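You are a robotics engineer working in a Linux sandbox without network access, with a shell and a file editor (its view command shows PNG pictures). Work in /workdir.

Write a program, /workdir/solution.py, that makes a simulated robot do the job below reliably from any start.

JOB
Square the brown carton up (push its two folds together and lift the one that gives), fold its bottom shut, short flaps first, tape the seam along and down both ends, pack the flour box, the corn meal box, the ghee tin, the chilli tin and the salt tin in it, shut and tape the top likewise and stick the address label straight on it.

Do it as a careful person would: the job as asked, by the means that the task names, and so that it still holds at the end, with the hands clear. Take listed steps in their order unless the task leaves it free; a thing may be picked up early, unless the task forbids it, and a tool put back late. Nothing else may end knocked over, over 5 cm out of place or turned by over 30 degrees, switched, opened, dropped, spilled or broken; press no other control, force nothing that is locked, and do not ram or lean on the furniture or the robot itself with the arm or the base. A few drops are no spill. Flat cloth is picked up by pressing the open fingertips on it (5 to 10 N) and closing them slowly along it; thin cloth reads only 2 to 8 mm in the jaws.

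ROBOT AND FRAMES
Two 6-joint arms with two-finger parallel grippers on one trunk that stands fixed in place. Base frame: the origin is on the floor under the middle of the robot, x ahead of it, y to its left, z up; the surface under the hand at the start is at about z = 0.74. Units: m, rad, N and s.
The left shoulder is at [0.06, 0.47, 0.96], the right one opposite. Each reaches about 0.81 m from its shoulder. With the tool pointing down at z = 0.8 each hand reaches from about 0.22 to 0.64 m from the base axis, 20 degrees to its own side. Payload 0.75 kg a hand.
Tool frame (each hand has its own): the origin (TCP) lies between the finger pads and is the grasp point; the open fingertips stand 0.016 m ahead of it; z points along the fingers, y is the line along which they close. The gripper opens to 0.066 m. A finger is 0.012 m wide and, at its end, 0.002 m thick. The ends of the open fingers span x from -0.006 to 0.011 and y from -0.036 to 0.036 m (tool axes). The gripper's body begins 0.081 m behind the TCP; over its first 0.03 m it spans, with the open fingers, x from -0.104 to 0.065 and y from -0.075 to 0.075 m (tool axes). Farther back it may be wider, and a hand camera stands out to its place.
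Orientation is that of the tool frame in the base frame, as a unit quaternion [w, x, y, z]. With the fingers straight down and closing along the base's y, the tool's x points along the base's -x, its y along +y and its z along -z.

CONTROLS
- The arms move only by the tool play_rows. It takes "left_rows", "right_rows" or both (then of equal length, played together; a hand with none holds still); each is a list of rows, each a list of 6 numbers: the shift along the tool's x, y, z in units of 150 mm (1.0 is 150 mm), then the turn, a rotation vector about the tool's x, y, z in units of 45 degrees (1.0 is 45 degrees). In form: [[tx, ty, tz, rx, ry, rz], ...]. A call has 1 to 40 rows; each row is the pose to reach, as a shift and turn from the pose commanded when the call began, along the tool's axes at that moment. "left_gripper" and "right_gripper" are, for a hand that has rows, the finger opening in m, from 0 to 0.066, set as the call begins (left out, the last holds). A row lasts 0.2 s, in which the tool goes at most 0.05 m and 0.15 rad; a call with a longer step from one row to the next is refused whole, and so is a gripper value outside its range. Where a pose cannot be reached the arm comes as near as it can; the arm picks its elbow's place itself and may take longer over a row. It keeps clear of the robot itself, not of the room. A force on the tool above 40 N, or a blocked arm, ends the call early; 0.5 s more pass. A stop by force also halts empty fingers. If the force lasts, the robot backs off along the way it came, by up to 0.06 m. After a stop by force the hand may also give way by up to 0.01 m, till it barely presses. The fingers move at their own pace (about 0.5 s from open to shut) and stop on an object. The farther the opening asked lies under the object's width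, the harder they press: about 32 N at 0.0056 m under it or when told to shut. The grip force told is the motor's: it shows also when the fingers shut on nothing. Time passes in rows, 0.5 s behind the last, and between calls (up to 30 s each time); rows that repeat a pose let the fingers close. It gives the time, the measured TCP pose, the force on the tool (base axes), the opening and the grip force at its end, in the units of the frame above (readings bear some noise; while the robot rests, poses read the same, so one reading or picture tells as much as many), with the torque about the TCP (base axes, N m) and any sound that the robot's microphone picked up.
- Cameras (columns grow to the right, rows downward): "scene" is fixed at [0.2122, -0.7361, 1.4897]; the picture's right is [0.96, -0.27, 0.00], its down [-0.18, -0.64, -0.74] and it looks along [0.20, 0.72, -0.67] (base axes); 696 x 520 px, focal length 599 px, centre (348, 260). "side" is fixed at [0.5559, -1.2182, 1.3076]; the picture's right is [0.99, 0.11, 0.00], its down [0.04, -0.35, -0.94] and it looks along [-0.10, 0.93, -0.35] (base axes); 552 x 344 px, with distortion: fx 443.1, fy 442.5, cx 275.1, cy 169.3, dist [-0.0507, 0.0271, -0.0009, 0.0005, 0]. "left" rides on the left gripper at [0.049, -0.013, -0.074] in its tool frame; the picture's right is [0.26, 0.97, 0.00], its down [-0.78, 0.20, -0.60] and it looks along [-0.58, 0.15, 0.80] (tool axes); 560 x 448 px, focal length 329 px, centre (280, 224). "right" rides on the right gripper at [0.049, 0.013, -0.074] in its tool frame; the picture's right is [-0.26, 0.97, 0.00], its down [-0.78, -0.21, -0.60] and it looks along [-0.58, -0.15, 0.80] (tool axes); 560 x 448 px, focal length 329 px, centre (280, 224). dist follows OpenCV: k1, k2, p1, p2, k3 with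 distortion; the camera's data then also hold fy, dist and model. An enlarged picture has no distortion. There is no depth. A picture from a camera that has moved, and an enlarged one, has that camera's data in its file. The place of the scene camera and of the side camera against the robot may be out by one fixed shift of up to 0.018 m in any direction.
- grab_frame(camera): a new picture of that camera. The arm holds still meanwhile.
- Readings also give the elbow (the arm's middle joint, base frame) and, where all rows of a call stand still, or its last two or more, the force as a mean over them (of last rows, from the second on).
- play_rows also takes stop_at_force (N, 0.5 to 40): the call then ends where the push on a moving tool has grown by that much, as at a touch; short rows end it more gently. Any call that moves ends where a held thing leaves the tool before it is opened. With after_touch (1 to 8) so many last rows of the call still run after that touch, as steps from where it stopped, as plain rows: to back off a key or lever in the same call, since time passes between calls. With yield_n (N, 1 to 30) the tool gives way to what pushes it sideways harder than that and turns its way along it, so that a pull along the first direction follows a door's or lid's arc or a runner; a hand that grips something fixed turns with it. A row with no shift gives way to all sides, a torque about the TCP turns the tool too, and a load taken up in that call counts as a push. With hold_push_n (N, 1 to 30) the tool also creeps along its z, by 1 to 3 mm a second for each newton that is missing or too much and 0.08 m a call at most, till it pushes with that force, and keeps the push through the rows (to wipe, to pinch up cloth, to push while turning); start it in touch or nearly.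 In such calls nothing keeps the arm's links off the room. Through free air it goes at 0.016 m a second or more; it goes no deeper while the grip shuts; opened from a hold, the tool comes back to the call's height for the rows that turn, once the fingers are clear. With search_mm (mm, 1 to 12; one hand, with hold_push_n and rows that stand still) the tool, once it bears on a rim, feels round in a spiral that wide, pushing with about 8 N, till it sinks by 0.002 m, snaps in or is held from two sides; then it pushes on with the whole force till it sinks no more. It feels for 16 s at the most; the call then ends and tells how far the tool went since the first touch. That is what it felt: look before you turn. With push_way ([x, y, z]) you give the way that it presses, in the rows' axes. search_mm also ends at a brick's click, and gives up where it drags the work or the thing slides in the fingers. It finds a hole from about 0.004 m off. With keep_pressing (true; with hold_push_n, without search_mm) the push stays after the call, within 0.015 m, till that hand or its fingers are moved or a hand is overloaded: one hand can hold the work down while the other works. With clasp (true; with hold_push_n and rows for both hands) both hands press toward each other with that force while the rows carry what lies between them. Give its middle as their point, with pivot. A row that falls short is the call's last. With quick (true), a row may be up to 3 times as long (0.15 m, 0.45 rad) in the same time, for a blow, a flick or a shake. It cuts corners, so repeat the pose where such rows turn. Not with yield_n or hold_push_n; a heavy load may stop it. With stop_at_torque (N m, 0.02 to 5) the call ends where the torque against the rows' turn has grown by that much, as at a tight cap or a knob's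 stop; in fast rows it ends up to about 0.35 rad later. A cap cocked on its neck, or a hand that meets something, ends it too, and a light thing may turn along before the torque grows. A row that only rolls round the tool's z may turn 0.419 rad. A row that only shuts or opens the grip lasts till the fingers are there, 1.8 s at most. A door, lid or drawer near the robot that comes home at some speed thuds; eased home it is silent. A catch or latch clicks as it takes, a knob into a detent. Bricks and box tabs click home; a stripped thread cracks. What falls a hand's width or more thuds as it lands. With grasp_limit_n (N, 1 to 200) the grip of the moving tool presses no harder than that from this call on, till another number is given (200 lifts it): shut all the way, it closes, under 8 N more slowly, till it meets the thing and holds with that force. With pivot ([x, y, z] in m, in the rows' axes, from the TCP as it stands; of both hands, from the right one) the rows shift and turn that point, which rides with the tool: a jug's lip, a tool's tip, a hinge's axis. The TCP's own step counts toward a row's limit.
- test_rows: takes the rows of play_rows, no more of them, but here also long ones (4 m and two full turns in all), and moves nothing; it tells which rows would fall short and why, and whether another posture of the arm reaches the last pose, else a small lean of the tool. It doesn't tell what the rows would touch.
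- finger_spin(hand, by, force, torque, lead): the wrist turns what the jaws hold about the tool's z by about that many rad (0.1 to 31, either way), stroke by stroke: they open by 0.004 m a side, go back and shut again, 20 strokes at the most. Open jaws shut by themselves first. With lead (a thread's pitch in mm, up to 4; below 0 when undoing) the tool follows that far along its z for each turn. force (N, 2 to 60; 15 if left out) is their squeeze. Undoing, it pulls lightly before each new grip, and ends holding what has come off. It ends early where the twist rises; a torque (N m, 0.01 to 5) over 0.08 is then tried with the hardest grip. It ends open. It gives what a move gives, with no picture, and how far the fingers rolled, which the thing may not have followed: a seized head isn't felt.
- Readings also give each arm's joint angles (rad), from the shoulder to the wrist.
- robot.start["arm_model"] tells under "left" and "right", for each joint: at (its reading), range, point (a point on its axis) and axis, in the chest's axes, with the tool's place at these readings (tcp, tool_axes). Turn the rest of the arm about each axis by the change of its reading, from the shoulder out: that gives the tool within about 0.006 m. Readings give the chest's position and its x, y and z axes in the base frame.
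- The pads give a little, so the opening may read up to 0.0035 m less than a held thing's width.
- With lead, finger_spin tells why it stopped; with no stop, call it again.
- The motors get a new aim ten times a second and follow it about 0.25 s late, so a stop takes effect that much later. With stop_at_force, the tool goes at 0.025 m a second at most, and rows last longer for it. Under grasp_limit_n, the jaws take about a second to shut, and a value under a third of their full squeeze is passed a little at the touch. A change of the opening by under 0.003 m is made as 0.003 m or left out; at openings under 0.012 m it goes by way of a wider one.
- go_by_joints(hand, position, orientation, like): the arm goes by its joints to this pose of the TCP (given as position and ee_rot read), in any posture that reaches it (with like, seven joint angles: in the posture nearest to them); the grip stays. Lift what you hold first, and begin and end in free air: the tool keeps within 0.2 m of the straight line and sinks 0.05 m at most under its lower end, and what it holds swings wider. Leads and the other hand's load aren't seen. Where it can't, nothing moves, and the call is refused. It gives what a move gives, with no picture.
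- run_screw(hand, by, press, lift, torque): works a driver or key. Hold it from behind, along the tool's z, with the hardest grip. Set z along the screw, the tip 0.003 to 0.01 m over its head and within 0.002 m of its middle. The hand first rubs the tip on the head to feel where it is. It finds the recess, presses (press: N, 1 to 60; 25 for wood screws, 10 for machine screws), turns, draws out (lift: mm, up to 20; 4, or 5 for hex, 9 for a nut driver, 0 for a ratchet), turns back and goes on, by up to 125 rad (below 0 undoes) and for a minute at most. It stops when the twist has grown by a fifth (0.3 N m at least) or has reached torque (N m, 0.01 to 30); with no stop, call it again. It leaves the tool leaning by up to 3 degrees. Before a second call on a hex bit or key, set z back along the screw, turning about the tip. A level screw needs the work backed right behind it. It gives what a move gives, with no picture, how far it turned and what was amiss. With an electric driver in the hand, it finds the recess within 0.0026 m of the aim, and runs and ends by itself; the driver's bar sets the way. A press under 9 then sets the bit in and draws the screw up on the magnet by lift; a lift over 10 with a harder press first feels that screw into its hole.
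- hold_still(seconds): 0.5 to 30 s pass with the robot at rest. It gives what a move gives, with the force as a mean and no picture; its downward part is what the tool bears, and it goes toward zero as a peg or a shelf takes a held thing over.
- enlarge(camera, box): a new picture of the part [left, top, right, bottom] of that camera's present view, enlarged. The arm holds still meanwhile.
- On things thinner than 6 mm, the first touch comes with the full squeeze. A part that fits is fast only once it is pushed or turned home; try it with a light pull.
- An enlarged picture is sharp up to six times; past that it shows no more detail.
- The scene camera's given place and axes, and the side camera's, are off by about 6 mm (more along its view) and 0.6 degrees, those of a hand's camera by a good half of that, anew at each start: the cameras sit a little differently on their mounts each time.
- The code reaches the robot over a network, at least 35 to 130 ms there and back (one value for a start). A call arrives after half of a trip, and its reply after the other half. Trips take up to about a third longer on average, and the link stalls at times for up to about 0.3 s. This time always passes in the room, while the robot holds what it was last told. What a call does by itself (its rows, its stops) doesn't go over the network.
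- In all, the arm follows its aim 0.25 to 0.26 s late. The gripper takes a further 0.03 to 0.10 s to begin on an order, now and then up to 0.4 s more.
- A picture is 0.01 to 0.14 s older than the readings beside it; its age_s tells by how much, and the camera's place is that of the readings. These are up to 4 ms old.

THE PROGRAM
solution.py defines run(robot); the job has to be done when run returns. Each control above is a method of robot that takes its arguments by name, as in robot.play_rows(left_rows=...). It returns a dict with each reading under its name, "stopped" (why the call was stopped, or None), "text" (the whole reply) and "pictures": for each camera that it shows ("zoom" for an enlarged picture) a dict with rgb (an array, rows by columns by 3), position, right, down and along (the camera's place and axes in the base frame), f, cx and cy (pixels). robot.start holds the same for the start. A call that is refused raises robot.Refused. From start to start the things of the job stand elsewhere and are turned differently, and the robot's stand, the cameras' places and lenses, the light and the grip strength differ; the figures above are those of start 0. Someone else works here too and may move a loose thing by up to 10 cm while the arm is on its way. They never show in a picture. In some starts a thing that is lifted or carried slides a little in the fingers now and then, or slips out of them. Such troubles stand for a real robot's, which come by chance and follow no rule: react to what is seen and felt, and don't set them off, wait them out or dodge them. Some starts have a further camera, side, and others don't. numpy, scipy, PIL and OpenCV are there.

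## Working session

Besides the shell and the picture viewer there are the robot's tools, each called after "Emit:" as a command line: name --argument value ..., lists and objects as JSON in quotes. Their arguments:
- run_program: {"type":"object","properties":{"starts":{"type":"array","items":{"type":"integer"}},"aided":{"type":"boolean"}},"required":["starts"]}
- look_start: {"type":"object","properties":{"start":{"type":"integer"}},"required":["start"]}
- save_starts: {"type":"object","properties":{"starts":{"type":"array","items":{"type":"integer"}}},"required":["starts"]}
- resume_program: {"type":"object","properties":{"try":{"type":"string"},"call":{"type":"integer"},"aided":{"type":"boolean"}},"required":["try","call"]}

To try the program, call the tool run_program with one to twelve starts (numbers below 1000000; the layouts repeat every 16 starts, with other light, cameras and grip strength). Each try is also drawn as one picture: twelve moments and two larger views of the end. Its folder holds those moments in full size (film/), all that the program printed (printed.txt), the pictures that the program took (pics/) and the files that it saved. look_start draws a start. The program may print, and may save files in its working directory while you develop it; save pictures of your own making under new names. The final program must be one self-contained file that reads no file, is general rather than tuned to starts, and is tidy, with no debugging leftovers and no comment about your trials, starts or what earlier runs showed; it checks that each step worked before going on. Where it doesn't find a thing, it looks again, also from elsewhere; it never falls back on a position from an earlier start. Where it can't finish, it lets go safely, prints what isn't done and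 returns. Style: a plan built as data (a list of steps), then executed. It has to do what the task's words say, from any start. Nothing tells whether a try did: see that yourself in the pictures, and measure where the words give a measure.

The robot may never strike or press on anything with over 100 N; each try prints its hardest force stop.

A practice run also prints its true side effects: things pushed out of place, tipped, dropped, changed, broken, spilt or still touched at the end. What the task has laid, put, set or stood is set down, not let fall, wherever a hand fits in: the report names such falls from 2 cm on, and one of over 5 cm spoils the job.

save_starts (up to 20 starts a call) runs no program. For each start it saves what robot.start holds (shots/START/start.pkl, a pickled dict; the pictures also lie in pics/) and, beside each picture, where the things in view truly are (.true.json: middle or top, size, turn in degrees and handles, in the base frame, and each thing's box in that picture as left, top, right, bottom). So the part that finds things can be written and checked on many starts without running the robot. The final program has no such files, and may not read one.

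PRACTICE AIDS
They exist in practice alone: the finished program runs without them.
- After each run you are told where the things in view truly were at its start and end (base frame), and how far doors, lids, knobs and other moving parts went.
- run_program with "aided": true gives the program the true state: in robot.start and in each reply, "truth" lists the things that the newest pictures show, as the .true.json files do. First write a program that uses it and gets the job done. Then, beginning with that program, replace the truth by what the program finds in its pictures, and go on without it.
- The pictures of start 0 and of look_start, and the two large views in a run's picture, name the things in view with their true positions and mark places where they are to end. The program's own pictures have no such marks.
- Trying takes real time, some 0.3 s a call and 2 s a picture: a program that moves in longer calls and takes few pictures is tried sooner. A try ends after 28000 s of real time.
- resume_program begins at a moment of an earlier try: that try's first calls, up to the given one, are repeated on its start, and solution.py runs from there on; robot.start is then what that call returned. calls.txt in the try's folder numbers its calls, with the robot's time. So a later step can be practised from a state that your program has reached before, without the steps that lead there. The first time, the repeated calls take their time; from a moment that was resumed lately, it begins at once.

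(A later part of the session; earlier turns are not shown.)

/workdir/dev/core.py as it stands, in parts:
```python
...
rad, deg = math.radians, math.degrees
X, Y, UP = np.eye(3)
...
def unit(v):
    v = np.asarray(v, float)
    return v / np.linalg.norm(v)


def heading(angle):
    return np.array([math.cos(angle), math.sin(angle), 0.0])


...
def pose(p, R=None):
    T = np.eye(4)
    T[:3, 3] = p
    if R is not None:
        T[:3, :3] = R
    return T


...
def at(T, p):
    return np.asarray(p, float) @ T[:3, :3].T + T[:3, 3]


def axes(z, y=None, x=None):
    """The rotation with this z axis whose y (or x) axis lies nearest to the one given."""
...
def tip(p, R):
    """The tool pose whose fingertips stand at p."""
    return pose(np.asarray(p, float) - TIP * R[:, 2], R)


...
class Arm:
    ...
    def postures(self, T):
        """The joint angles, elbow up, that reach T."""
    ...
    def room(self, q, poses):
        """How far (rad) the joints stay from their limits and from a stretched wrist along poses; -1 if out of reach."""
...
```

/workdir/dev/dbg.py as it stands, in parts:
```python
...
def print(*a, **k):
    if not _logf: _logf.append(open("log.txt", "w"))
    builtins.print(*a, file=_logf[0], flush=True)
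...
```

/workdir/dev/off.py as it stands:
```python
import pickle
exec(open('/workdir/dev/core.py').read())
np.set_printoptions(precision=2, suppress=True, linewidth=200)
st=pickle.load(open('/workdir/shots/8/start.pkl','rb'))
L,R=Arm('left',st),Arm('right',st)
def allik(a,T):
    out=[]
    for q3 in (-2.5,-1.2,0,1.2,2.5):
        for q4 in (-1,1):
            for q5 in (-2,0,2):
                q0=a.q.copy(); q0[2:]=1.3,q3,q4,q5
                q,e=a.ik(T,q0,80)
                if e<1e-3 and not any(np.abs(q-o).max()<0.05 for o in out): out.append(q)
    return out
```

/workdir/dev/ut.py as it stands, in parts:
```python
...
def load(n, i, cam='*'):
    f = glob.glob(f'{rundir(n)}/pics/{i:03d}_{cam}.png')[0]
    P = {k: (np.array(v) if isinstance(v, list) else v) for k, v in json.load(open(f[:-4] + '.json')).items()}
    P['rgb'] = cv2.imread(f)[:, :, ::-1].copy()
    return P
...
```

Emit:
resume_program --try "037_start8" --call 48 --aided true

```text
start 8: the program ran to its end; ended at 187 s after 17 calls; force stops 0; side effects: none; picture: runs/038_start8/film.png
truly, at the start (base frame, m): brown carton middle [0.438, 0.176, 0.742], turned -90.0 degrees; flour box middle [0.456, 0.448, 0.761], turned -35.0 degrees; brown carton inside top [0.394, 0.176, 0.818], turned -90.0 degrees; corn meal box middle [0.575, 0.519, 0.761], turned 24.0 degrees; ghee tin middle [0.298, 0.356, 0.761], turned -72.0 degrees; chilli tin middle [0.446, 0.635, 0.758], turned -171.0 degrees; salt tin middle [0.28, 0.47, 0.758], turned 159.0 degrees; address label middle [0.438, -0.37, 0.815], turned -64.0 degrees; brown carton back bottom flap middle [0.35, 0.026, 0.751], turned to 0.0 degrees (shut 90.0, open 0.0); brown carton right bottom flap middle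 [0.354, -0.004, 0.744], turned to -0.0 degrees (shut 90.0, open 0.0); brown carton front bottom flap middle [0.349, 0.176, 0.742], turned to 0.0 degrees (shut 90.0, open 0.0); brown carton back wall middle [0.439, 0.026, 0.751], turned to 178.0 degrees (shut 90.0, open 0.0); brown carton left bottom flap middle [0.353, 0.206, 0.748], turned to 0.0 degrees (shut 90.0, open 0.0); brown carton right wall middle [0.439, -0.004, 0.744], turned to 2.0 degrees (shut 90.0, open 0.0); brown carton left wall middle [0.438, 0.206, 0.748], turned to 2.0 degrees (shut 90.0, open 0.0); brown carton back top flap middle [0.527, 0.026, 0.751], turned to 0.0 degrees (shut 90.0, open 0.0)
truly, at the end (base frame, m): brown carton middle [0.342, 0.057, 0.866], turned -97.0 degrees; flour box middle [0.456, 0.448, 0.761], turned -35.0 degrees; brown carton inside top [0.418, 0.048, 0.911], turned -97.0 degrees; corn meal box middle [0.575, 0.519, 0.761], turned 24.0 degrees; ghee tin middle [0.298, 0.356, 0.761], turned -72.0 degrees; chilli tin middle [0.446, 0.635, 0.758], turned -171.0 degrees; salt tin middle [0.28, 0.47, 0.758], turned 159.0 degrees; address label middle [0.438, -0.37, 0.815], turned -64.0 degrees; brown carton left bottom flap middle [0.425, 0.114, 0.911], turned to 92.8 degrees (shut 90.0, open 0.0); brown carton right bottom flap middle [0.411, -0.023, 0.914], turned to 89.3 degrees (shut 90.0, open 0.0); brown carton back bottom flap middle [0.495, 0.034, 0.955], turned to -1.4 degrees (shut 90.0, open 0.0); brown carton front bottom flap middle [0.341, 0.057, 0.955], turned to -1.4 degrees (shut 90.0, open 0.0); brown carton left wall middle [0.431, 0.151, 0.866], turned to 88.1 degrees (shut 90.0, open 0.0); brown carton right wall middle [0.405, -0.061, 0.866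], turned to 88.1 degrees (shut 90.0, open 0.0); brown carton back wall middle [0.494, 0.034, 0.866], turned to 91.9 degrees (shut 90.0, open 0.0); brown carton left top flap middle [0.431, 0.151, 0.782], turned to 0.0 degrees (shut 90.0, open 0.0)
truly, parts that move: brown carton back bottom flap turns from 90 (shut) to 0 (open) degrees: 0 at the start, -1.5 to 0 on the way, -1.4 at the end; brown carton right bottom flap turns from 90 (shut) to 0 (open) degrees: -0 at the start, -0 to 147.5 on the way, 89.3 at the end; brown carton front bottom flap turns from 90 (shut) to 0 (open) degrees: 0 at the start, -1.5 to 0 on the way, -1.4 at the end; brown carton back wall turns from 90 (shut) to 0 (open) degrees: 178 at the start, 81.7 to 178 on the way, 91.9 at the end; brown carton left bottom flap turns from 90 (shut) to 0 (open) degrees: 0 at the start, 0 to 152.8 on the way, 92.8 at the end; brown carton right wall turns from 90 (shut) to 0 (open) degrees: 2 at the start, 2 to 98.3 on the way, 88.1 at the end; brown carton left wall turns from 90 (shut) to 0 (open) degrees: 2 at the start, 2 to 98.3 on the way, 88.1 at the end; brown carton back top flap turns from 90 (shut) to 0 (open) degrees: 0 at the start, 0 to 0 on the way, 0 at the end
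```

```bash
cd /workdir; dev/lg 300; tail -3 $(ls -d runs/* | tail -1)/calls.txt
```

```text
[0.4215 0.0435 0.866 ] [0.1166 0.9932 0.    ]
 L tip=[431,123,880] lag=[0,1,0] F=[10,-13,4] g=0.0 R tip=[413,-38,882] lag=[-1,0,-2] F=[15,20,2] g=0.0 
    at 150 Bb=-2 C[344, 52, 866] y-97 t90 L=90 Lb=153 Lt=0 R=90 Rb=141 Rt=-1
    held 10 Bb=-2 C[344, 52, 866] y-97 t90 L=90 Lb=152 Lt=0 R=90 Rb=142 Rt=-1
    off Bb=-2 C[344, 54, 866] y-97 t90 Fb=-2 L=89 Lb=92 Lt=0 R=89 Rb=86
 L tip=[432,125,880] lag=[-1,-1,0] F=[13,-14,2] g=0.0 R tip=[413,-38,881] lag=[-1,0,-1] F=[15,20,2] g=0.0 
    at 150 Bb=-2 C[344, 54, 866] y-97 t90 L=89 Lb=153 Lt=0 R=89 Rb=145 Rt=-1
    held 30 Bb=-1 C[343, 55, 866] y-96 t90 L=89 Lb=153 Lt=0 R=89 Rb=144 Rt=-1
    off Bb=-1 C[344, 56, 866] y-97 t90 Fb=-2 L=89 Lb=93 Lt=0 R=89 Rb=88
 L tip=[428,125,880] lag=[4,9,-5] F=[11,-16,3] g=0.0 R tip=[408,-40,880] lag=[3,-7,-6] F=[16,22,3] g=0.0 
    at 165 Bb=-1 C[341, 55, 866] y-97 t90 L=88 Lb=152 Lt=0 R=89 Rb=148 Rt=-1
    held 30 Bb=-1 C[338, 55, 866] y-97 t90 L=88 Lb=152 Lt=0 R=88 Rb=148 Rt=-1
    off Bb=-1 C[342, 57, 866] y-97 t90 Fb=-1 L=88 Lb=93 Lt=0 R=88 Rb=89
63 186.7 s enlarge
64 186.8 s grab_frame
65 186.8 s enlarge
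```

```bash
cd /workdir/dev; grep -n "def gun_at" -B12 -A32 lib0.py; cat e4.py; grep -n "CAM" -A4 lib0.py | head -40; ls ../runs | head -20
```

```text
247-        LOG.append(({n: (x.cmd.copy(), x.T.copy(), x.q.copy(), x.F.copy(), x.M.copy()) for n, x in b.arms.items()}, r.get("truth"), r["stopped"]))
248-        return r
249-    b.move = move
250-    try:
251-        main(b)
252-    except Exception:
253-        print(traceback.format_exc()); builtins.print("EXC", traceback.format_exc()[-300:])
254-    pickle.dump(LOG, open("calls.pkl", "wb"))
255-
256-def flat(p, yaw):
257-    return pose(p, rotm(UP, yaw))
258-ROLLER = np.array([0.141, -0.050, 0.0])
259:def gun_at(p, phi, lead=np.array([-1., 0, 0])):
260-    """gun pose with the roller's middle at p, handle leaning by phi toward lead"""
261-    x = -math.cos(phi) * UP - math.sin(phi) * lead
262-    y = -math.cos(phi) * lead + math.sin(phi) * UP
263-    R = np.column_stack([x, y, np.cross(x, y)])
264-    return pose(np.asarray(p) - R @ ROLLER, R)
265-def gun_in_hand(b, H):
266-    T = {t["name"]: t for t in b.last.get("truth", [])}.get("red tape gun")
267-    if T is None: print("   gun unseen"); return
268-    G = b.R.T @ inv(H)
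269-    d = G[:3, :3].T @ (np.array(T["centre"]) - G[:3, 3]); e = G[:3, :3].T @ (np.array(T["handles"][0]) - at(G, [-0.0937, -0.0167, 0]))
270-    print("   gun off: centre", np.round(d * 1000), "handle", np.round(e * 1000), "tilt", T["tilt"], "expected", round(deg(math.acos(G[2, 2]))), "foot", T["foot_top_z"][0], "gap", b.R.gap, "gf", b.R.gf, "M", b.R.M)
def main(b):
    robot = b.robot
    G = flat([0.506, -0.183, 0.769], rad(-1))
    be = rad(30)
    Rt = axes([math.sin(be), 0, -math.cos(be)], y=[0, 1, 0])
    H = tip([-0.040, -0.0167, -0.026], Rt)   # tool in gun frame
    T = G @ H
    b.move(right=shifted(T, 0.12 * UP), rg=0.05)
    b.move(right=T @ pose([0, 0, -0.05])); b.move(right=T, step=0.01); brief(b, "at", "R")
    b.move(rg=0.0, rest=5); brief(b, "shut", "R"); b.pic("right"); gun_in_hand(b, H)
    b.move(right=shifted(T, 0.12 * UP), step=0.015); brief(b, "lift", "R"); gun_in_hand(b, H)
    b.move(right=shifted(T, 0.25 * UP), step=0.02)
    be = rad(35)
    H = tip([-0.045, -0.0167, -0.026], axes([math.sin(be), 0, -math.cos(be)], y=[0, 1, 0]))
    RL = axes([0, -0.5, -1], x=[0, 1, 0])
    b.move(left=[tip([0.44, 0.2, 0.85], RL), tip([0.44, 0.2, 0.74], RL)], lg=0.03, step=0.02)
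    W = lambda x, z, phi: gun_at([x, -0.03, z], rad(phi)) @ H
    b.move(right=W(0.46, 0.83, 10), step=0.02, turn=0.1); brief(b, "hang", "R");  gun_in_hand(b, H)
    for z in (0.77, 0.75, 0.74):
        b.move(right=W(0.46, z, 10), step=0.005); brief(b, f"z{z}", "R"); gun_in_hand(b, H)
    zoom(b, "scene", [0.42, -0.03, 0.79], 0.1)
    for x in (0.44, 0.42, 0.39, 0.36):
        b.move(right=W(x, z, 10), step=0.006); brief(b, f"x{x}", "R"); gun_in_hand(b, H)
    zoom(b, "scene", [0.42, -0.03, 0.79], 0.1); zoom(b, "side", [0.42, -0.03, 0.79], 0.12)
    for phi in (-20, -35, -45, -55):
        b.move(right=W(x, z + 0.01, phi), step=0.01, turn=0.05); brief(b, f"phi{phi}", "R"); gun_in_hand(b, H)
    zoom(b, "side", [0.42, -0.03, 0.79], 0.12)
    b.move(right=W(x - 0.03, z + 0.05, phi), step=0.006); brief(b, f"off", "R"); gun_in_hand(b, H)
    zoom(b, "side", [0.42, -0.03, 0.79], 0.12)
    b.move(right=W(x - 0.03, z + 0.09, 0), step=0.01); brief(b, f"off", "R"); gun_in_hand(b, H)
    zoom(b, "scene", [0.42, -0.03, 0.79], 0.1); zoom(b, "side", [0.42, -0.03, 0.79], 0.12)
96:CAM = {"left": pose([0.049, -0.013, -0.074], axes([-0.58, 0.15, 0.80], x=[0.26, 0.97, 0])),
97-       "right": pose([0.049, 0.013, -0.074], axes([-0.58, -0.15, 0.80], x=[-0.26, 0.97, 0]))}
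98-
99-class Arm:
100-    def __init__(self, name, start):
--
195:    return pose(eye, axes(z, y=down)) @ inv(CAM[name])
196-
197-def proj(P, p):
198-    d = np.asarray(p) - P["position"]
199-    return np.stack([P["cx"] + P["f"] * (d @ P["right"]) / (d @ P["along"]), P["cy"] + P["f"] * (d @ P["down"]) / (d @ P["along"])], -1)
002_start0
003_start0
004_start4
005_start8
006_start8
007_start8
008_start8
009_start8
010_start8
011_start8
012_start8
013_start8
014_start8
015_start8
016_start8
017_start8
018_start8
019_start8
020_start8
021_start8
```

```bash
cd /workdir; grep -l "gun off" runs/*/log.txt runs/*/printed.txt 2>/dev/null; for d in runs/00[2-9]* runs/01[0-4]*; do echo $d $(ls $d/pics | grep png | tr '\n' ' ' | cut -c1-260); done; cat dev/mont.py; cat dev/topv.py | head -30
```

```text
runs/008_start8/log.txt
runs/009_start8/log.txt
runs/002_start0 000_left.png 000_right.png 000_scene.png 000_side.png 001_zoom.png 002_zoom.png 003_zoom.png 004_zoom.png 005_zoom.png
runs/003_start0 000_left.png 000_right.png 000_scene.png 000_side.png 003_left.png 004_zoom.png 005_zoom.png 009_right.png 010_zoom.png 012_right.png 013_zoom.png 016_right.png 017_zoom.png 019_right.png 020_zoom.png
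runs/004_start4 000_left.png 000_right.png 000_scene.png 000_side.png 003_zoom.png 005_zoom.png 008_zoom.png 009_left.png
runs/005_start8 000_left.png 000_right.png 000_scene.png 000_side.png 002_left.png 003_right.png 007_left.png 008_right.png 009_zoom.png 014_left.png 015_right.png 016_zoom.png 020_zoom.png 023_zoom.png 027_zoom.png
runs/006_start8 000_left.png 000_right.png 000_scene.png 000_side.png 011_right.png 012_zoom.png 015_zoom.png 019_zoom.png 023_zoom.png
runs/007_start8 000_left.png 000_right.png 000_scene.png 000_side.png 008_zoom.png 015_zoom.png 018_zoom.png
runs/008_start8 000_left.png 000_right.png 000_scene.png 000_side.png 002_right.png 007_right.png 009_zoom.png 010_zoom.png 016_right.png 017_zoom.png 018_zoom.png 025_zoom.png 030_zoom.png 031_right.png 037_zoom.png 041_zoom.png 042_zoom.png
runs/009_start8 000_left.png 000_right.png 000_scene.png 000_side.png 006_right.png 017_zoom.png 023_zoom.png 024_zoom.png 030_zoom.png 032_zoom.png 035_zoom.png 036_zoom.png
runs/010_start8 000_left.png 000_right.png 000_scene.png 000_side.png
runs/011_start8 000_left.png 000_right.png 000_scene.png 000_side.png 009_zoom.png 015_zoom.png 029_zoom.png
runs/012_start8 000_left.png 000_right.png 000_scene.png 000_side.png 011_zoom.png
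runs/013_start8 000_left.png 000_right.png 000_scene.png 000_side.png
runs/014_start8 000_left.png 000_right.png 000_scene.png 000_side.png 006_zoom.png 007_zoom.png 008_scene.png 017_zoom.png 018_zoom.png 019_scene.png 028_zoom.png 029_zoom.png 030_scene.png
#!/usr/bin/env python3
"""mont.py RUN [-c cols] [-s scale] ids...  -> /tmp/m.png ; ids are picture numbers or ranges a-b, or f (film)"""
import sys, glob, cv2, numpy as np, os
a = sys.argv[1:]
run = a.pop(0)
runs = sorted(glob.glob('/workdir/runs/*'))
d = runs[-1] if run == 'l' else runs[int(run)] if run.startswith('-') else glob.glob(f'/workdir/runs/{int(run):03d}_*')[0]
cols, s, out = 2, 1.0, '/tmp/m.png'
while a and a[0] in ('-c', '-s', '-o'):
    k, v = a.pop(0), a.pop(0)
    if k == '-c': cols = int(v)
    elif k == '-s': s = float(v)
    else: out = v
fs = []
for x in a or ['1-999']:
    if x == 'f': fs += sorted(glob.glob(d + '/film/*.png')); continue
    if not x[0].isdigit(): fs += sorted(glob.glob(d + '/' + x)); continue
    lo, hi = (x.split('-') + [x])[:2] if '-' in x else (x, x)
    for i in range(int(lo), int(hi) + 1):
        fs += sorted(glob.glob(f'{d}/pics/{i:03d}_*.png'))
ims = []
for f in fs:
    im = cv2.imread(f)
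    if s != 1: im = cv2.resize(im, None, fx=s, fy=s, interpolation=cv2.INTER_AREA)
    cv2.putText(im, os.path.basename(f)[:-4], (4, 16), 0, 0.55, (0, 255, 255), 2)
    ims.append(im)
H, W = max(i.shape[0] for i in ims), max(i.shape[1] for i in ims)
M = np.zeros((H * ((len(ims) + cols - 1) // cols), W * min(cols, len(ims)), 3), np.uint8)
for k, im in enumerate(ims):
    M[k // cols * H:k // cols * H + im.shape[0], k % cols * W:k % cols * W + im.shape[1]] = im
cv2.imwrite(out, M); print(d, len(ims), M.shape)
from ut import *
import math
ims=[]
for i in range(16):
    s=pickle.load(open(f'../shots/{i}/start.pkl','rb'))
    P={k:(np.array(v) if isinstance(v,list) else v) for k,v in s['pictures']['scene'].items()}
    res=0.003; o=np.array([0.5,0.1,0.74])
    im=ortho(P,o,[0,-1,0],[1,0,0],1.5,0.85,res)
    px=lambda p:(int((0.75-(p[1]-o[1]))/res),int((0.425-(p[0]-o[0]))/res))
    for x in np.arange(0.1,0.91,0.1): cv2.line(im,px((x,0.85)),px((x,-0.65)),(255,255,0) if abs(x-.4)<.01 else (90,90,90),1)
    for y in np.arange(-0.6,0.81,0.2): cv2.line(im,px((0.1,y)),px((0.92,y)),(255,255,0) if abs(y)<.01 else (90,90,90),1)
    T={}
    for f in glob.glob(f'../shots/{i}/pics/*.true.json'):
        for t in json.load(open(f))['things']: T[t['name']]=t
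    for n,t in T.items():
        if 'size' in t and 'centre' in t:
            c=np.array(t['centre'][:2]); a=math.radians(t['yaw']); ex=np.array([math.cos(a),math.sin(a)]); ey=np.array([-ex[1],ex[0]]); w,h=t['size'][:2]
            if n=='brown carton': c=c+0.075*ex; w,h=0.36,0.255
            if 'tin' in n: cv2.circle(im,px(c),int(w/2/res),(0,255,0),1)
            else: cv2.polylines(im,[np.array([px(c+sx*w/2*ex+sy*h/2*ey) for sx,sy in((1,1),(1,-1),(-1,-1),(-1,1))])],True,(0,255,0),1)
    cv2.putText(im,str(i),(5,20),0,0.7,(255,255,0),2); ims.append(im)
save(np.vstack([np.hstack(ims[r*4:r*4+4]) for r in range(4)]))
```

```bash
cd /workdir; python3 dev/mont.py 9 -c 3 -s 0.85 17 23 24 30 32 35; cp /tmp/m.png /tmp/m1.png; python3 dev/mont.py 8 -c 3 -s 0.85 2 7 9 10 17 18; cat runs/009_start8/log.txt | cut -c1-200 | head -40
```

```text
/workdir/runs/009_start8 6 (884, 1776, 3)
/workdir/runs/008_start8 6 (884, 1776, 3)
at R p=[453 -198 760] e=[-5 1 3] F=[-7 -7 6] g=50.2 
shut R p=[455 -197 760] e=[-3 2 3] F=[-8 -8 4] g=21.7 
   gun off: centre [ 4.  1. -3.] handle [ 4.  1. -3.] tilt 0 expected 1 foot 0.74 gap 0.0217 gf 25.5 M [ 0.17 -0.02  0.23]
lift R p=[450 -202 858] e=[-8 -3 -18] F=[ 1 1 -13] g=21.7 
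   gun off: centre [ 6. -1. -7.] handle [5. 1. 2.] tilt 8 expected 2 foot 0.811 gap 0.0217 gf 24.4 M [0.13 0.13 0.24]
hang R p=[457 -20 1028] e=[-2 -3 0] F=[2 1 0] g=21.7 
   gun off: centre [-3. -0. -4.] handle [-3.  1. -2.] tilt 92 expected 90 foot 0.818 gap 0.0217 gf 24.9 M [-0.18  0.2   0.26]
z0.77 R p=[458 -19 970] e=[-1 -2 2] F=[3 2 2] g=21.7 
   gun off: centre [-3. -0. -4.] handle [-3.  1. -2.] tilt 92 expected 90 foot 0.76 gap 0.0217 gf 25.1 M [-0.14  0.31  0.37]
z0.75 R p=[460 -17 960] e=[1 0 13] F=[1 1 7] g=21.7 
   gun off: centre [-3.  0. -4.] handle [-3.  1. -3.] tilt 92 expected 92 foot 0.75 gap 0.0217 gf 25.2 M [-0.05  0.3   0.35]
z0.74 R p=[460 -13 960] e=[1 4 22] F=[0 0 12] g=21.7 
   gun off: centre [-3. -0. -1.] handle [-3.  3. -4.] tilt 91 expected 93 foot 0.751 gap 0.0217 gf 25.4 M [-0.02  0.2   0.39]
x0.44 R p=[447 -17 959] e=[8 0 21] F=[10 6 11] g=21.7 
   gun off: centre [-3. -1. -1.] handle [-4.  3. -5.] tilt 90 expected 93 foot 0.751 gap 0.0217 gf 25.4 M [0.11 0.01 0.37]
x0.42 R p=[428 -18 959] e=[9 0 21] F=[10 6 12] g=21.7 
   gun off: centre [-3. -1. -1.] handle [-4.  2. -5.] tilt 90 expected 93 foot 0.751 gap 0.0217 gf 24.3 M [-0.02 -0.01  0.38]
x0.39 R p=[399 -16 959] e=[10 1 21] F=[9 5 11] g=21.7 
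   gun off: centre [-3. -0. -1.] handle [-4.  3. -6.] tilt 90 expected 92 foot 0.751 gap 0.0217 gf 24.9 M [0.16 0.01 0.37]
x0.36 R p=[367 -16 959] e=[8 2 21] F=[9 6 11] g=21.7 
   gun off: centre [-4. -1. -1.] handle [-4.  3. -5.] tilt 90 expected 93 foot 0.751 gap 0.0217 gf 24.8 M [0.   0.03 0.42]
phi-20 R p=[455 -19 918] e=[-3 -2 -4] F=[-15 -10 -2] g=22.3 
   gun off: centre [-2. -6. -4.] handle [-4.  5. -2.] tilt 90 expected 90 foot 0.701 gap 0.0223 gf 24.7 M [ 0.04 -0.2  -0.28]
phi-35 R p=[497 -18 888] e=[-3 0 -2] F=[-23 -12 1] g=22.0 
   gun off: centre [-2. -6. -3.] handle [-4.  4. -2.] tilt 91 expected 90 foot 0.684 gap 0.022 gf 25.0 M [-0.19 -0.29 -0.23]
phi-45 R p=[511 -16 884] e=[-11 2 19] F=[-21 -12 6] g=21.7 
  NOTE right hand out of reach, approached as far as the arm can row 3 (row 3: joint 2 at its end (1 is at the shoulder); short by 0.007 m and 0.035 rad)
   gun off: centre [-2. -6. -1.] handle [-4.  3. -3.] tilt 90 expected 91 foot 0.689 gap 0.0217 gf 25.3 M [-0.09  0.05 -0.23]
phi-55 R p=[511 -16 884] e=[-28 1 49] F=[-1 0 5] g=21.7 
  NOTE right hand out of reach, approached as far as the arm can row 1 (row 1: joint 2 at its end (1 is at the shoulder); short by 0.007 m and 0.035 rad)
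   gun off: centre [-2. -7. -1.] handle [-4.  4. -3.] tilt 90 expected 91 foot 0.689 gap 0.0217 gf 25.1 M [-0.14  0.11 -0.16]
off R p=[471 -20 885] e=[-38 -3 11] F=[26 14 -11] g=21.7 
   gun off: centre [-4. -3. -2.] handle [-5.  2. -4.] tilt 89 expected 90 foot 0.687 gap 0.0217 gf 25.2 M [0.18 0.1  0.26]
off R p=[295 -18 1006] e=[-68 0 -19] F=[10 11 -7] g=21.7 
   gun off: centre [-5. -2. -3.] handle [-6.  3. -4.] tilt 89 expected 89 foot 0.799 gap 0.0217 gf 24.7 M [0.05 0.37 0.18]
```

View /tmp/m1.png

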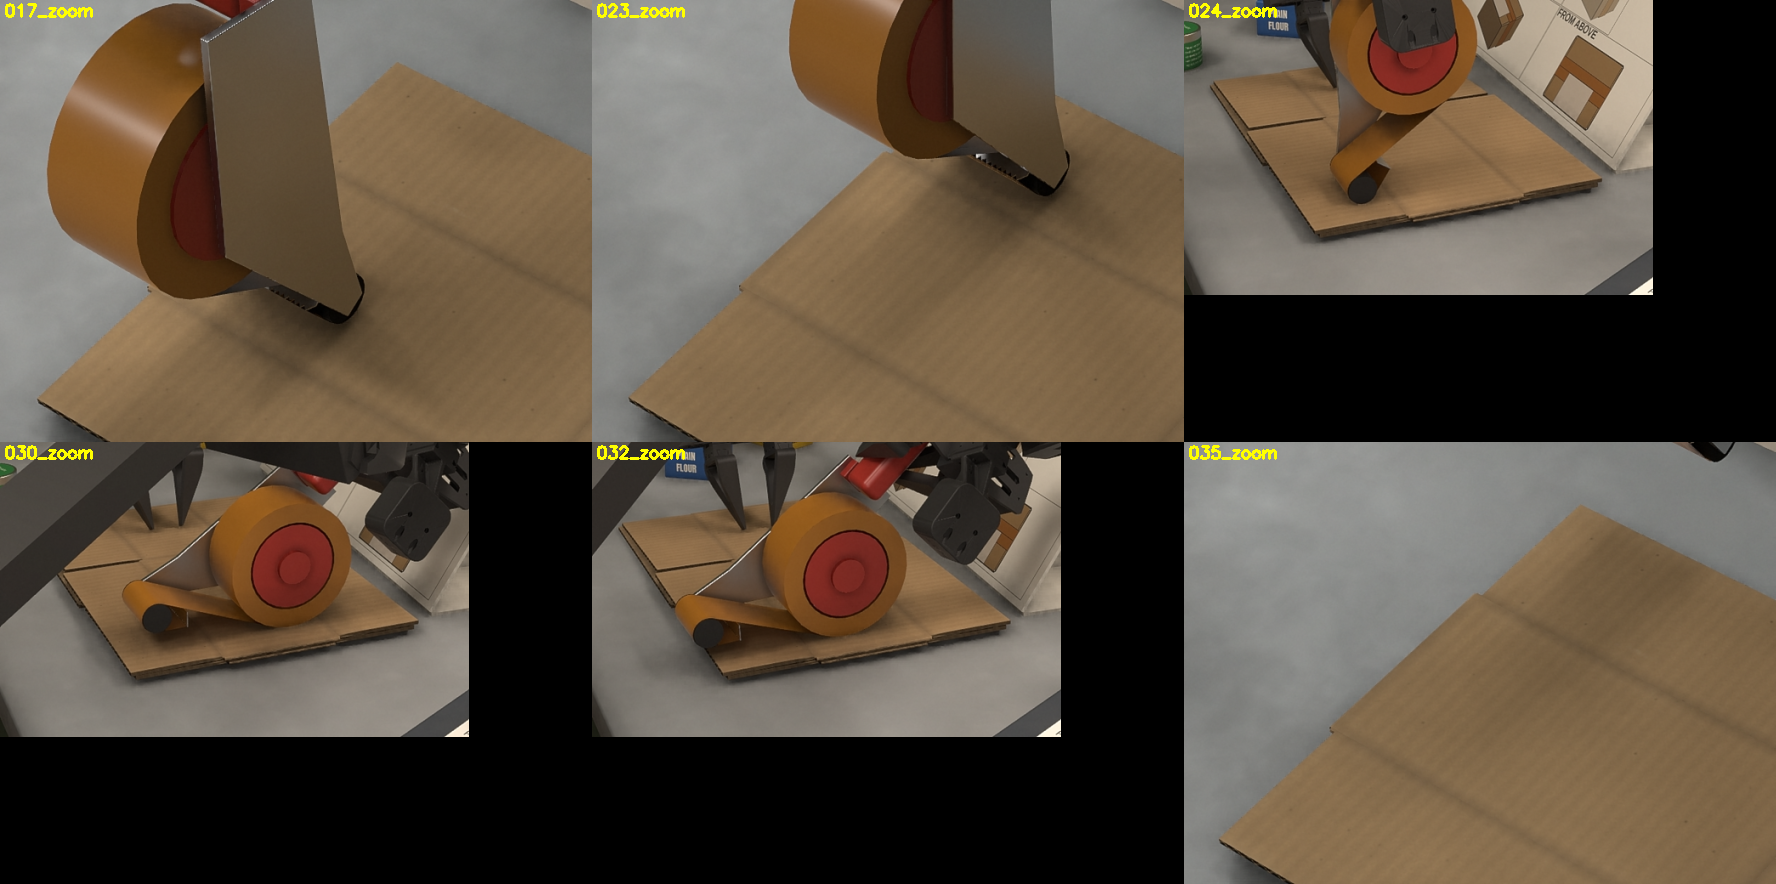

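View /tmp/m.png

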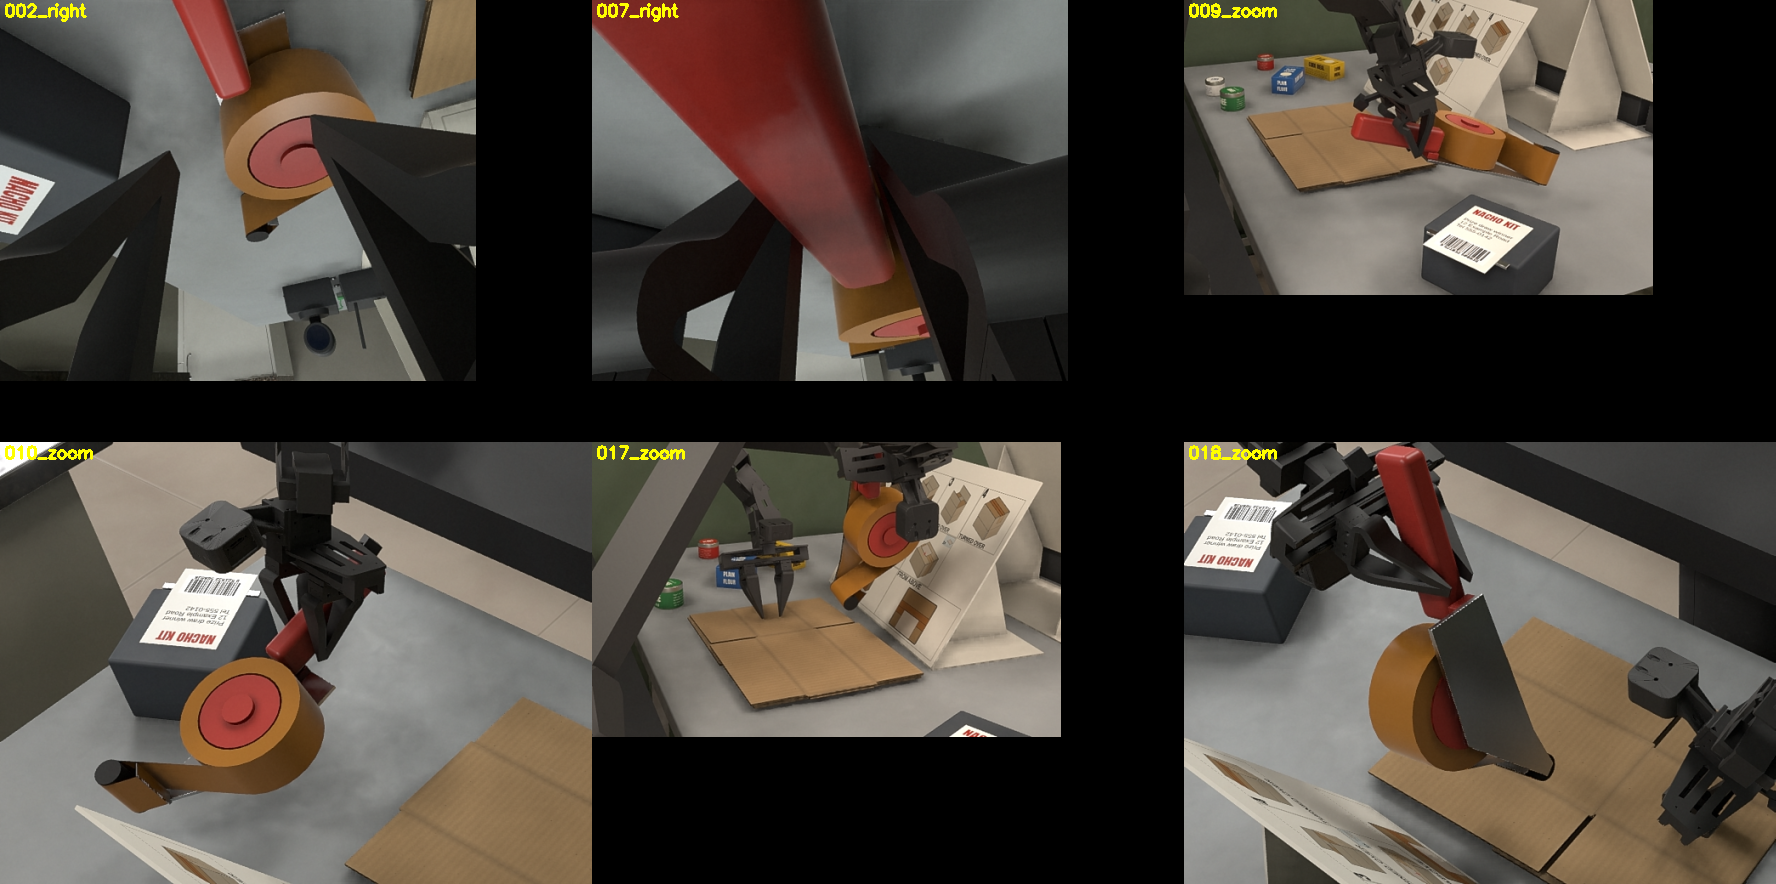

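```bash
cd /workdir; python3 - <<'E'
import cv2,numpy as np,json,glob
ims=[cv2.imread(f'shots/{i}/pics/000_scene.png') for i in (1,2,3,5,8,9)]
cv2.imwrite('/tmp/m.png',np.vstack([np.hstack(ims[:3]),np.hstack(ims[3:])]))
for i in range(16):
    T={}
    for f in glob.glob(f'shots/{i}/pics/*.true.json'):
        for t in json.load(open(f))['things']: T[t['name']]=t
    g=T.get('red tape gun'); c=T.get('brown carton'); l=T.get('address label')
    print(i,'gun',g and (g['centre'][:2],g['yaw']),'carton',c and (c['centre'][:2],c['yaw']),'label',l and (l['centre'][:2],l['yaw']))
E
```

```text
0 gun None carton ([0.462, 0.106], -84.0) label ([0.528, -0.42], -88.0)
1 gun None carton None label ([0.534, -0.435], -112.0)
2 gun ([0.384, -0.151], 10.0) carton ([0.37, 0.205], -90.0) label ([0.475, -0.31], -90.0)
3 gun ([0.424, -0.199], 0.0) carton ([0.369, 0.206], -80.0) label ([0.431, -0.408], -61.0)
4 gun None carton ([0.47, 0.155], -90.0) label ([0.575, -0.36], -90.0)
5 gun None carton ([0.47, 0.105], -90.0) label ([0.575, -0.41], -90.0)
6 gun None carton ([0.46, 0.141], -104.0) label ([0.644, -0.371], -96.0)
7 gun None carton ([0.419, 0.132], -109.0) label ([0.422, -0.469], -67.0)
8 gun None carton ([0.438, 0.176], -90.0) label ([0.438, -0.37], -64.0)
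9 gun None carton ([0.423, 0.102], -94.0) label ([0.62, -0.43], -112.0)
10 gun None carton ([0.387, 0.111], -110.0) label ([0.539, -0.428], -80.0)
11 gun None carton ([0.469, 0.183], -81.0) label ([0.637, -0.327], -85.0)
12 gun ([0.515, -0.269], -1.0) carton ([0.478, 0.088], -170.0) label ([0.428, -0.421], -100.0)
13 gun None carton ([0.486, 0.102], -93.0) label ([0.602, -0.427], -113.0)
14 gun ([0.534, -0.151], 10.0) carton ([0.52, 0.205], -90.0) label ([0.625, -0.31], -90.0)
15 gun None carton ([0.384, 0.122], -64.0) label ([0.491, -0.431], -87.0)
```

View /tmp/m.png

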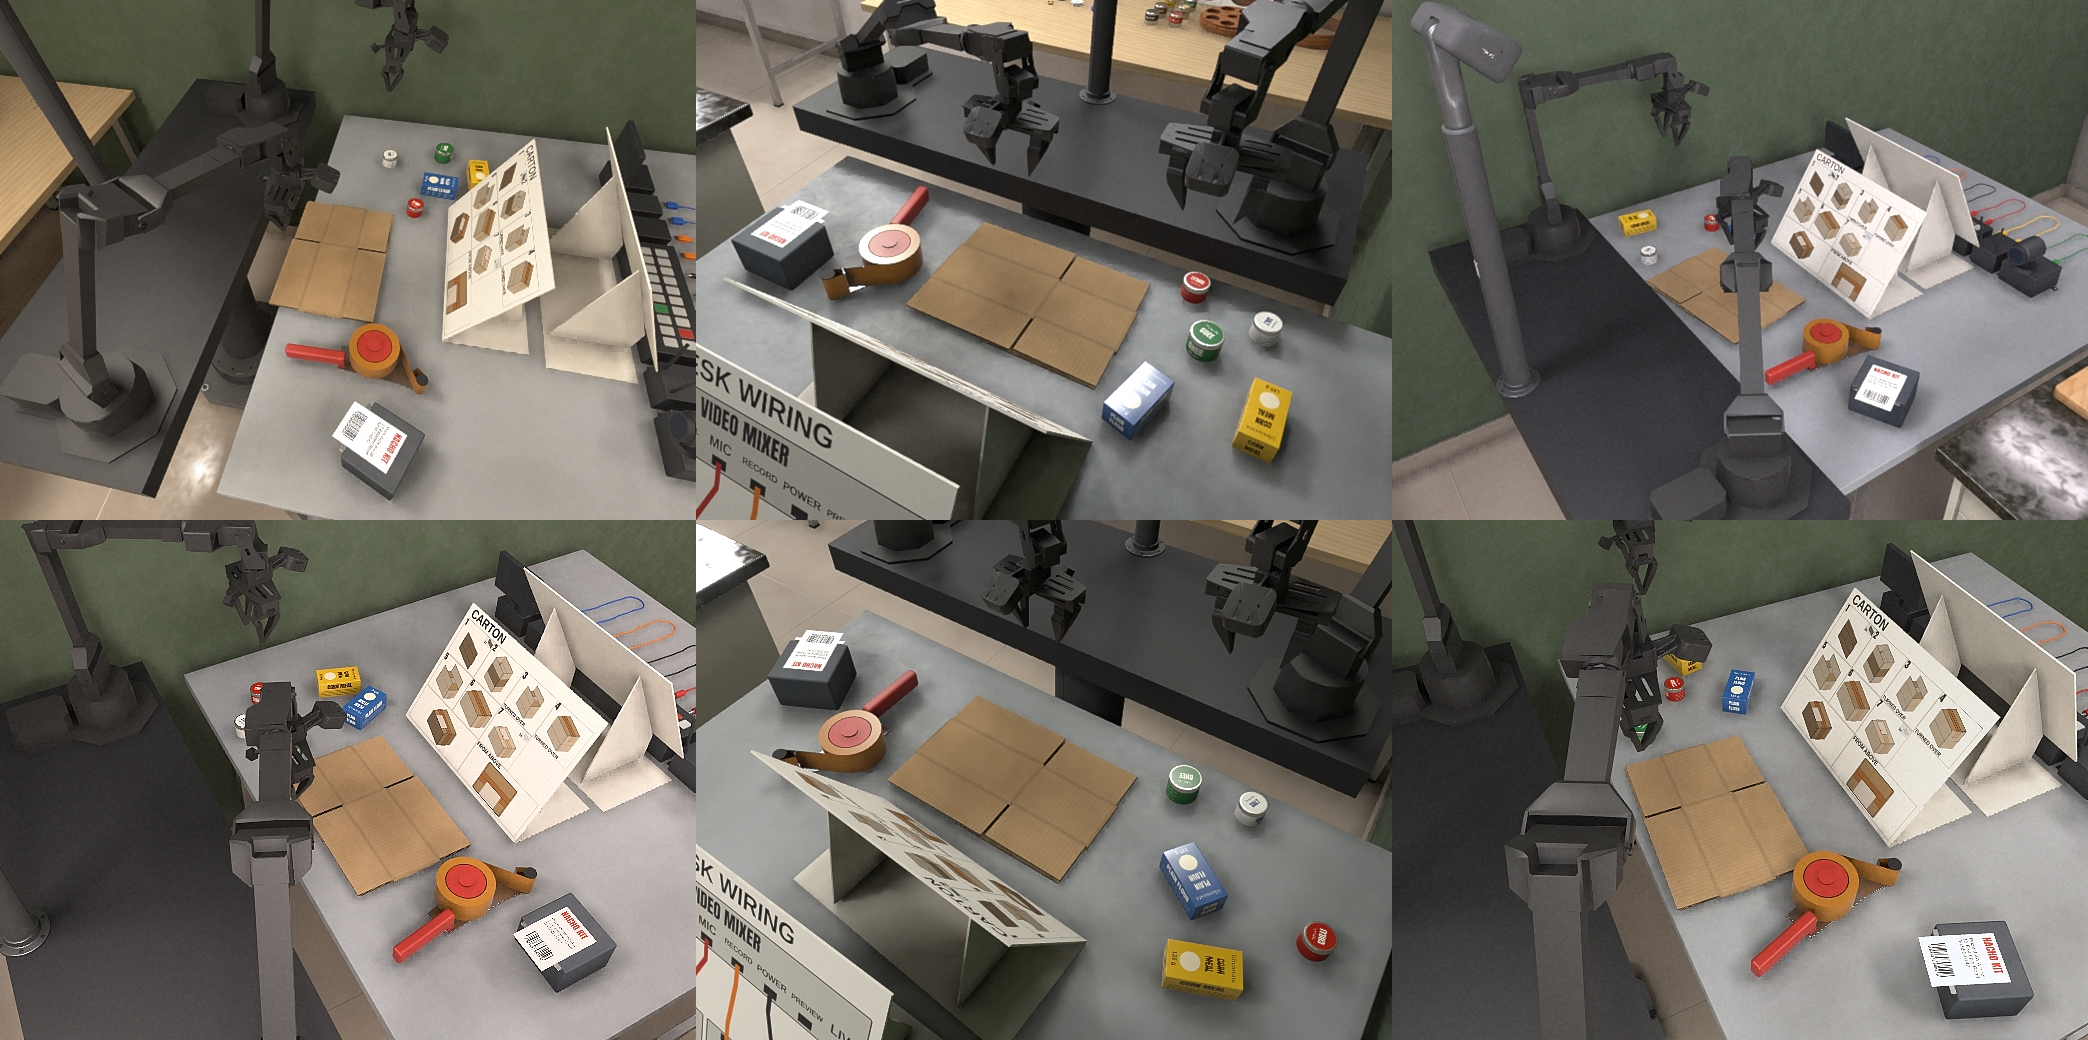

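```bash
cd /workdir/dev; cat > /tmp/t.py <<'E'
import sys; sys.path.insert(0,'/workdir/dev')
from off import *
A=[];B=[]
for i,(u,v) in ((2,(402,96)),(8,(449,25)),(3,(125,386)),(5,(20,414))):
    P=pickle.load(open(f'/workdir/shots/{i}/start.pkl','rb'))['pictures']['scene']
    d=unit(np.array(P['along'])+(u-P['cx'])/P['f']*np.array(P['right'])+(v-P['cy'])/P['f']*np.array(P['down'])); o=np.array(P['position'])
    M=np.eye(3)-np.outer(d,d); A.append(M);B.append(M@o)
    print(i,np.round(o+d*(0.83-o[2])/d[2],3))
print(np.linalg.lstsq(np.vstack(A),np.hstack(B),rcond=None)[0])
ROLLER = np.array([0.141, -0.050, 0.0])
def gun_at(p, phi, lead):
    x = -math.cos(phi) * UP - math.sin(phi) * lead
    y = -math.cos(phi) * lead + math.sin(phi) * UP
    Rm = np.column_stack([x, y, np.cross(x, y)])
    return pose(np.asarray(p) - Rm @ ROLLER, Rm)
def path(c,az,top,be,p0=5,p1=55):
    H = tip([-0.045, -0.0167, -0.026], axes([math.sin(be), 0, -math.cos(be)], y=[0, 1, 0]))
    l=heading(rad(az)); c=np.array([c[0],c[1],top])
    W=lambda s,z,phi: gun_at(c+s*l+z*UP,rad(phi),l)@H
    return [W(-0.14,0.03,p0),W(-0.135,-0.05,p0),W(-0.12,-0.05,p0),W(-0.12,0.012,p0),W(0,0.012,15),W(0.12,0.012,p1-15),W(0.12,-0.055,p1),W(0.12,-0.055,p1-20)]
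for top in (0.922,0.845):
  for cx,cy in ((0.40,0.0),(0.40,0.05),(0.45,0.0),(0.45,0.05),(0.48,0.0),(0.48,0.05),(0.48,-0.05)):
    s=''
    for az in (120,135,150,165,180):
        P=path((cx,cy),az,top,rad(35))
        r=max([R.room(q,P) for q in R.postures(P[0])] or [-2])
        w=at(P[-2],[0,0,-0.2])
        s+=f' | {az}: {r:5.2f} w=({w[0]:.2f},{w[1]:.2f})'
    print(top,cx,cy,s)
E
python3 /tmp/t.py
```

```text
2 [-0.25 -0.02  0.83]
8 [-0.29 -0.02  0.83]
3 [-0.21  0.02  0.83]
5 [-0.21 -0.    0.83]
[-0.22 -0.    0.85]
0.922 0.4 0.0  | 120: -1.00 w=(0.09,0.23) | 135: -1.00 w=(0.04,0.14) | 150: -1.00 w=(0.02,0.05) | 165: -2.00 w=(0.02,-0.05) | 180: -2.00 w=(0.05,-0.15)
0.922 0.4 0.05  | 120: -1.00 w=(0.09,0.28) | 135: -2.00 w=(0.04,0.19) | 150: -1.00 w=(0.02,0.10) | 165: -2.00 w=(0.02,-0.00) | 180: -2.00 w=(0.05,-0.10)
0.922 0.45 0.0  | 120: -1.00 w=(0.14,0.23) | 135: -1.00 w=(0.09,0.14) | 150: -1.00 w=(0.07,0.05) | 165: -2.00 w=(0.07,-0.05) | 180: -2.00 w=(0.10,-0.15)
0.922 0.45 0.05  | 120: -1.00 w=(0.14,0.28) | 135: -1.00 w=(0.09,0.19) | 150: -2.00 w=(0.07,0.10) | 165: -2.00 w=(0.07,-0.00) | 180: -2.00 w=(0.10,-0.10)
0.922 0.48 0.0  | 120: -1.00 w=(0.17,0.23) | 135: -1.00 w=(0.12,0.14) | 150: -2.00 w=(0.10,0.05) | 165: -2.00 w=(0.10,-0.05) | 180: -2.00 w=(0.13,-0.15)
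0.922 0.48 0.05  | 120: -1.00 w=(0.17,0.28) | 135: -1.00 w=(0.12,0.19) | 150: -2.00 w=(0.10,0.10) | 165: -2.00 w=(0.10,-0.00) | 180: -2.00 w=(0.13,-0.10)
0.922 0.48 -0.05  | 120: -1.00 w=(0.17,0.18) | 135: -1.00 w=(0.12,0.09) | 150: -1.00 w=(0.10,-0.00) | 165: -2.00 w=(0.10,-0.10) | 180: -2.00 w=(0.13,-0.20)
0.845 0.4 0.0  | 120: -1.00 w=(0.09,0.23) | 135: -1.00 w=(0.04,0.14) | 150: -1.00 w=(0.02,0.05) | 165: -1.00 w=(0.02,-0.05) | 180: -2.00 w=(0.05,-0.15)
0.845 0.4 0.05  | 120: -1.00 w=(0.09,0.28) | 135: -2.00 w=(0.04,0.19) | 150: -1.00 w=(0.02,0.10) | 165: -1.00 w=(0.02,-0.00) | 180: -2.00 w=(0.05,-0.10)
0.845 0.45 0.0  | 120: -1.00 w=(0.14,0.23) | 135: -1.00 w=(0.09,0.14) | 150: -1.00 w=(0.07,0.05) | 165: -2.00 w=(0.07,-0.05) | 180: -2.00 w=(0.10,-0.15)
0.845 0.45 0.05  | 120: -1.00 w=(0.14,0.28) | 135: -1.00 w=(0.09,0.19) | 150: -1.00 w=(0.07,0.10) | 165: -2.00 w=(0.07,-0.00) | 180: -2.00 w=(0.10,-0.10)
0.845 0.48 0.0  | 120: -1.00 w=(0.17,0.23) | 135: -1.00 w=(0.12,0.14) | 150: -1.00 w=(0.10,0.05) | 165: -2.00 w=(0.10,-0.05) | 180: -2.00 w=(0.13,-0.15)
0.845 0.48 0.05  | 120: -1.00 w=(0.17,0.28) | 135: -1.00 w=(0.12,0.19) | 150: -2.00 w=(0.10,0.10) | 165: -2.00 w=(0.10,-0.00) | 180: -2.00 w=(0.13,-0.10)
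0.845 0.48 -0.05  | 120: -1.00 w=(0.17,0.18) | 135: -1.00 w=(0.12,0.09) | 150: -1.00 w=(0.10,-0.00) | 165: -2.00 w=(0.10,-0.10) | 180: -2.00 w=(0.13,-0.20)
```

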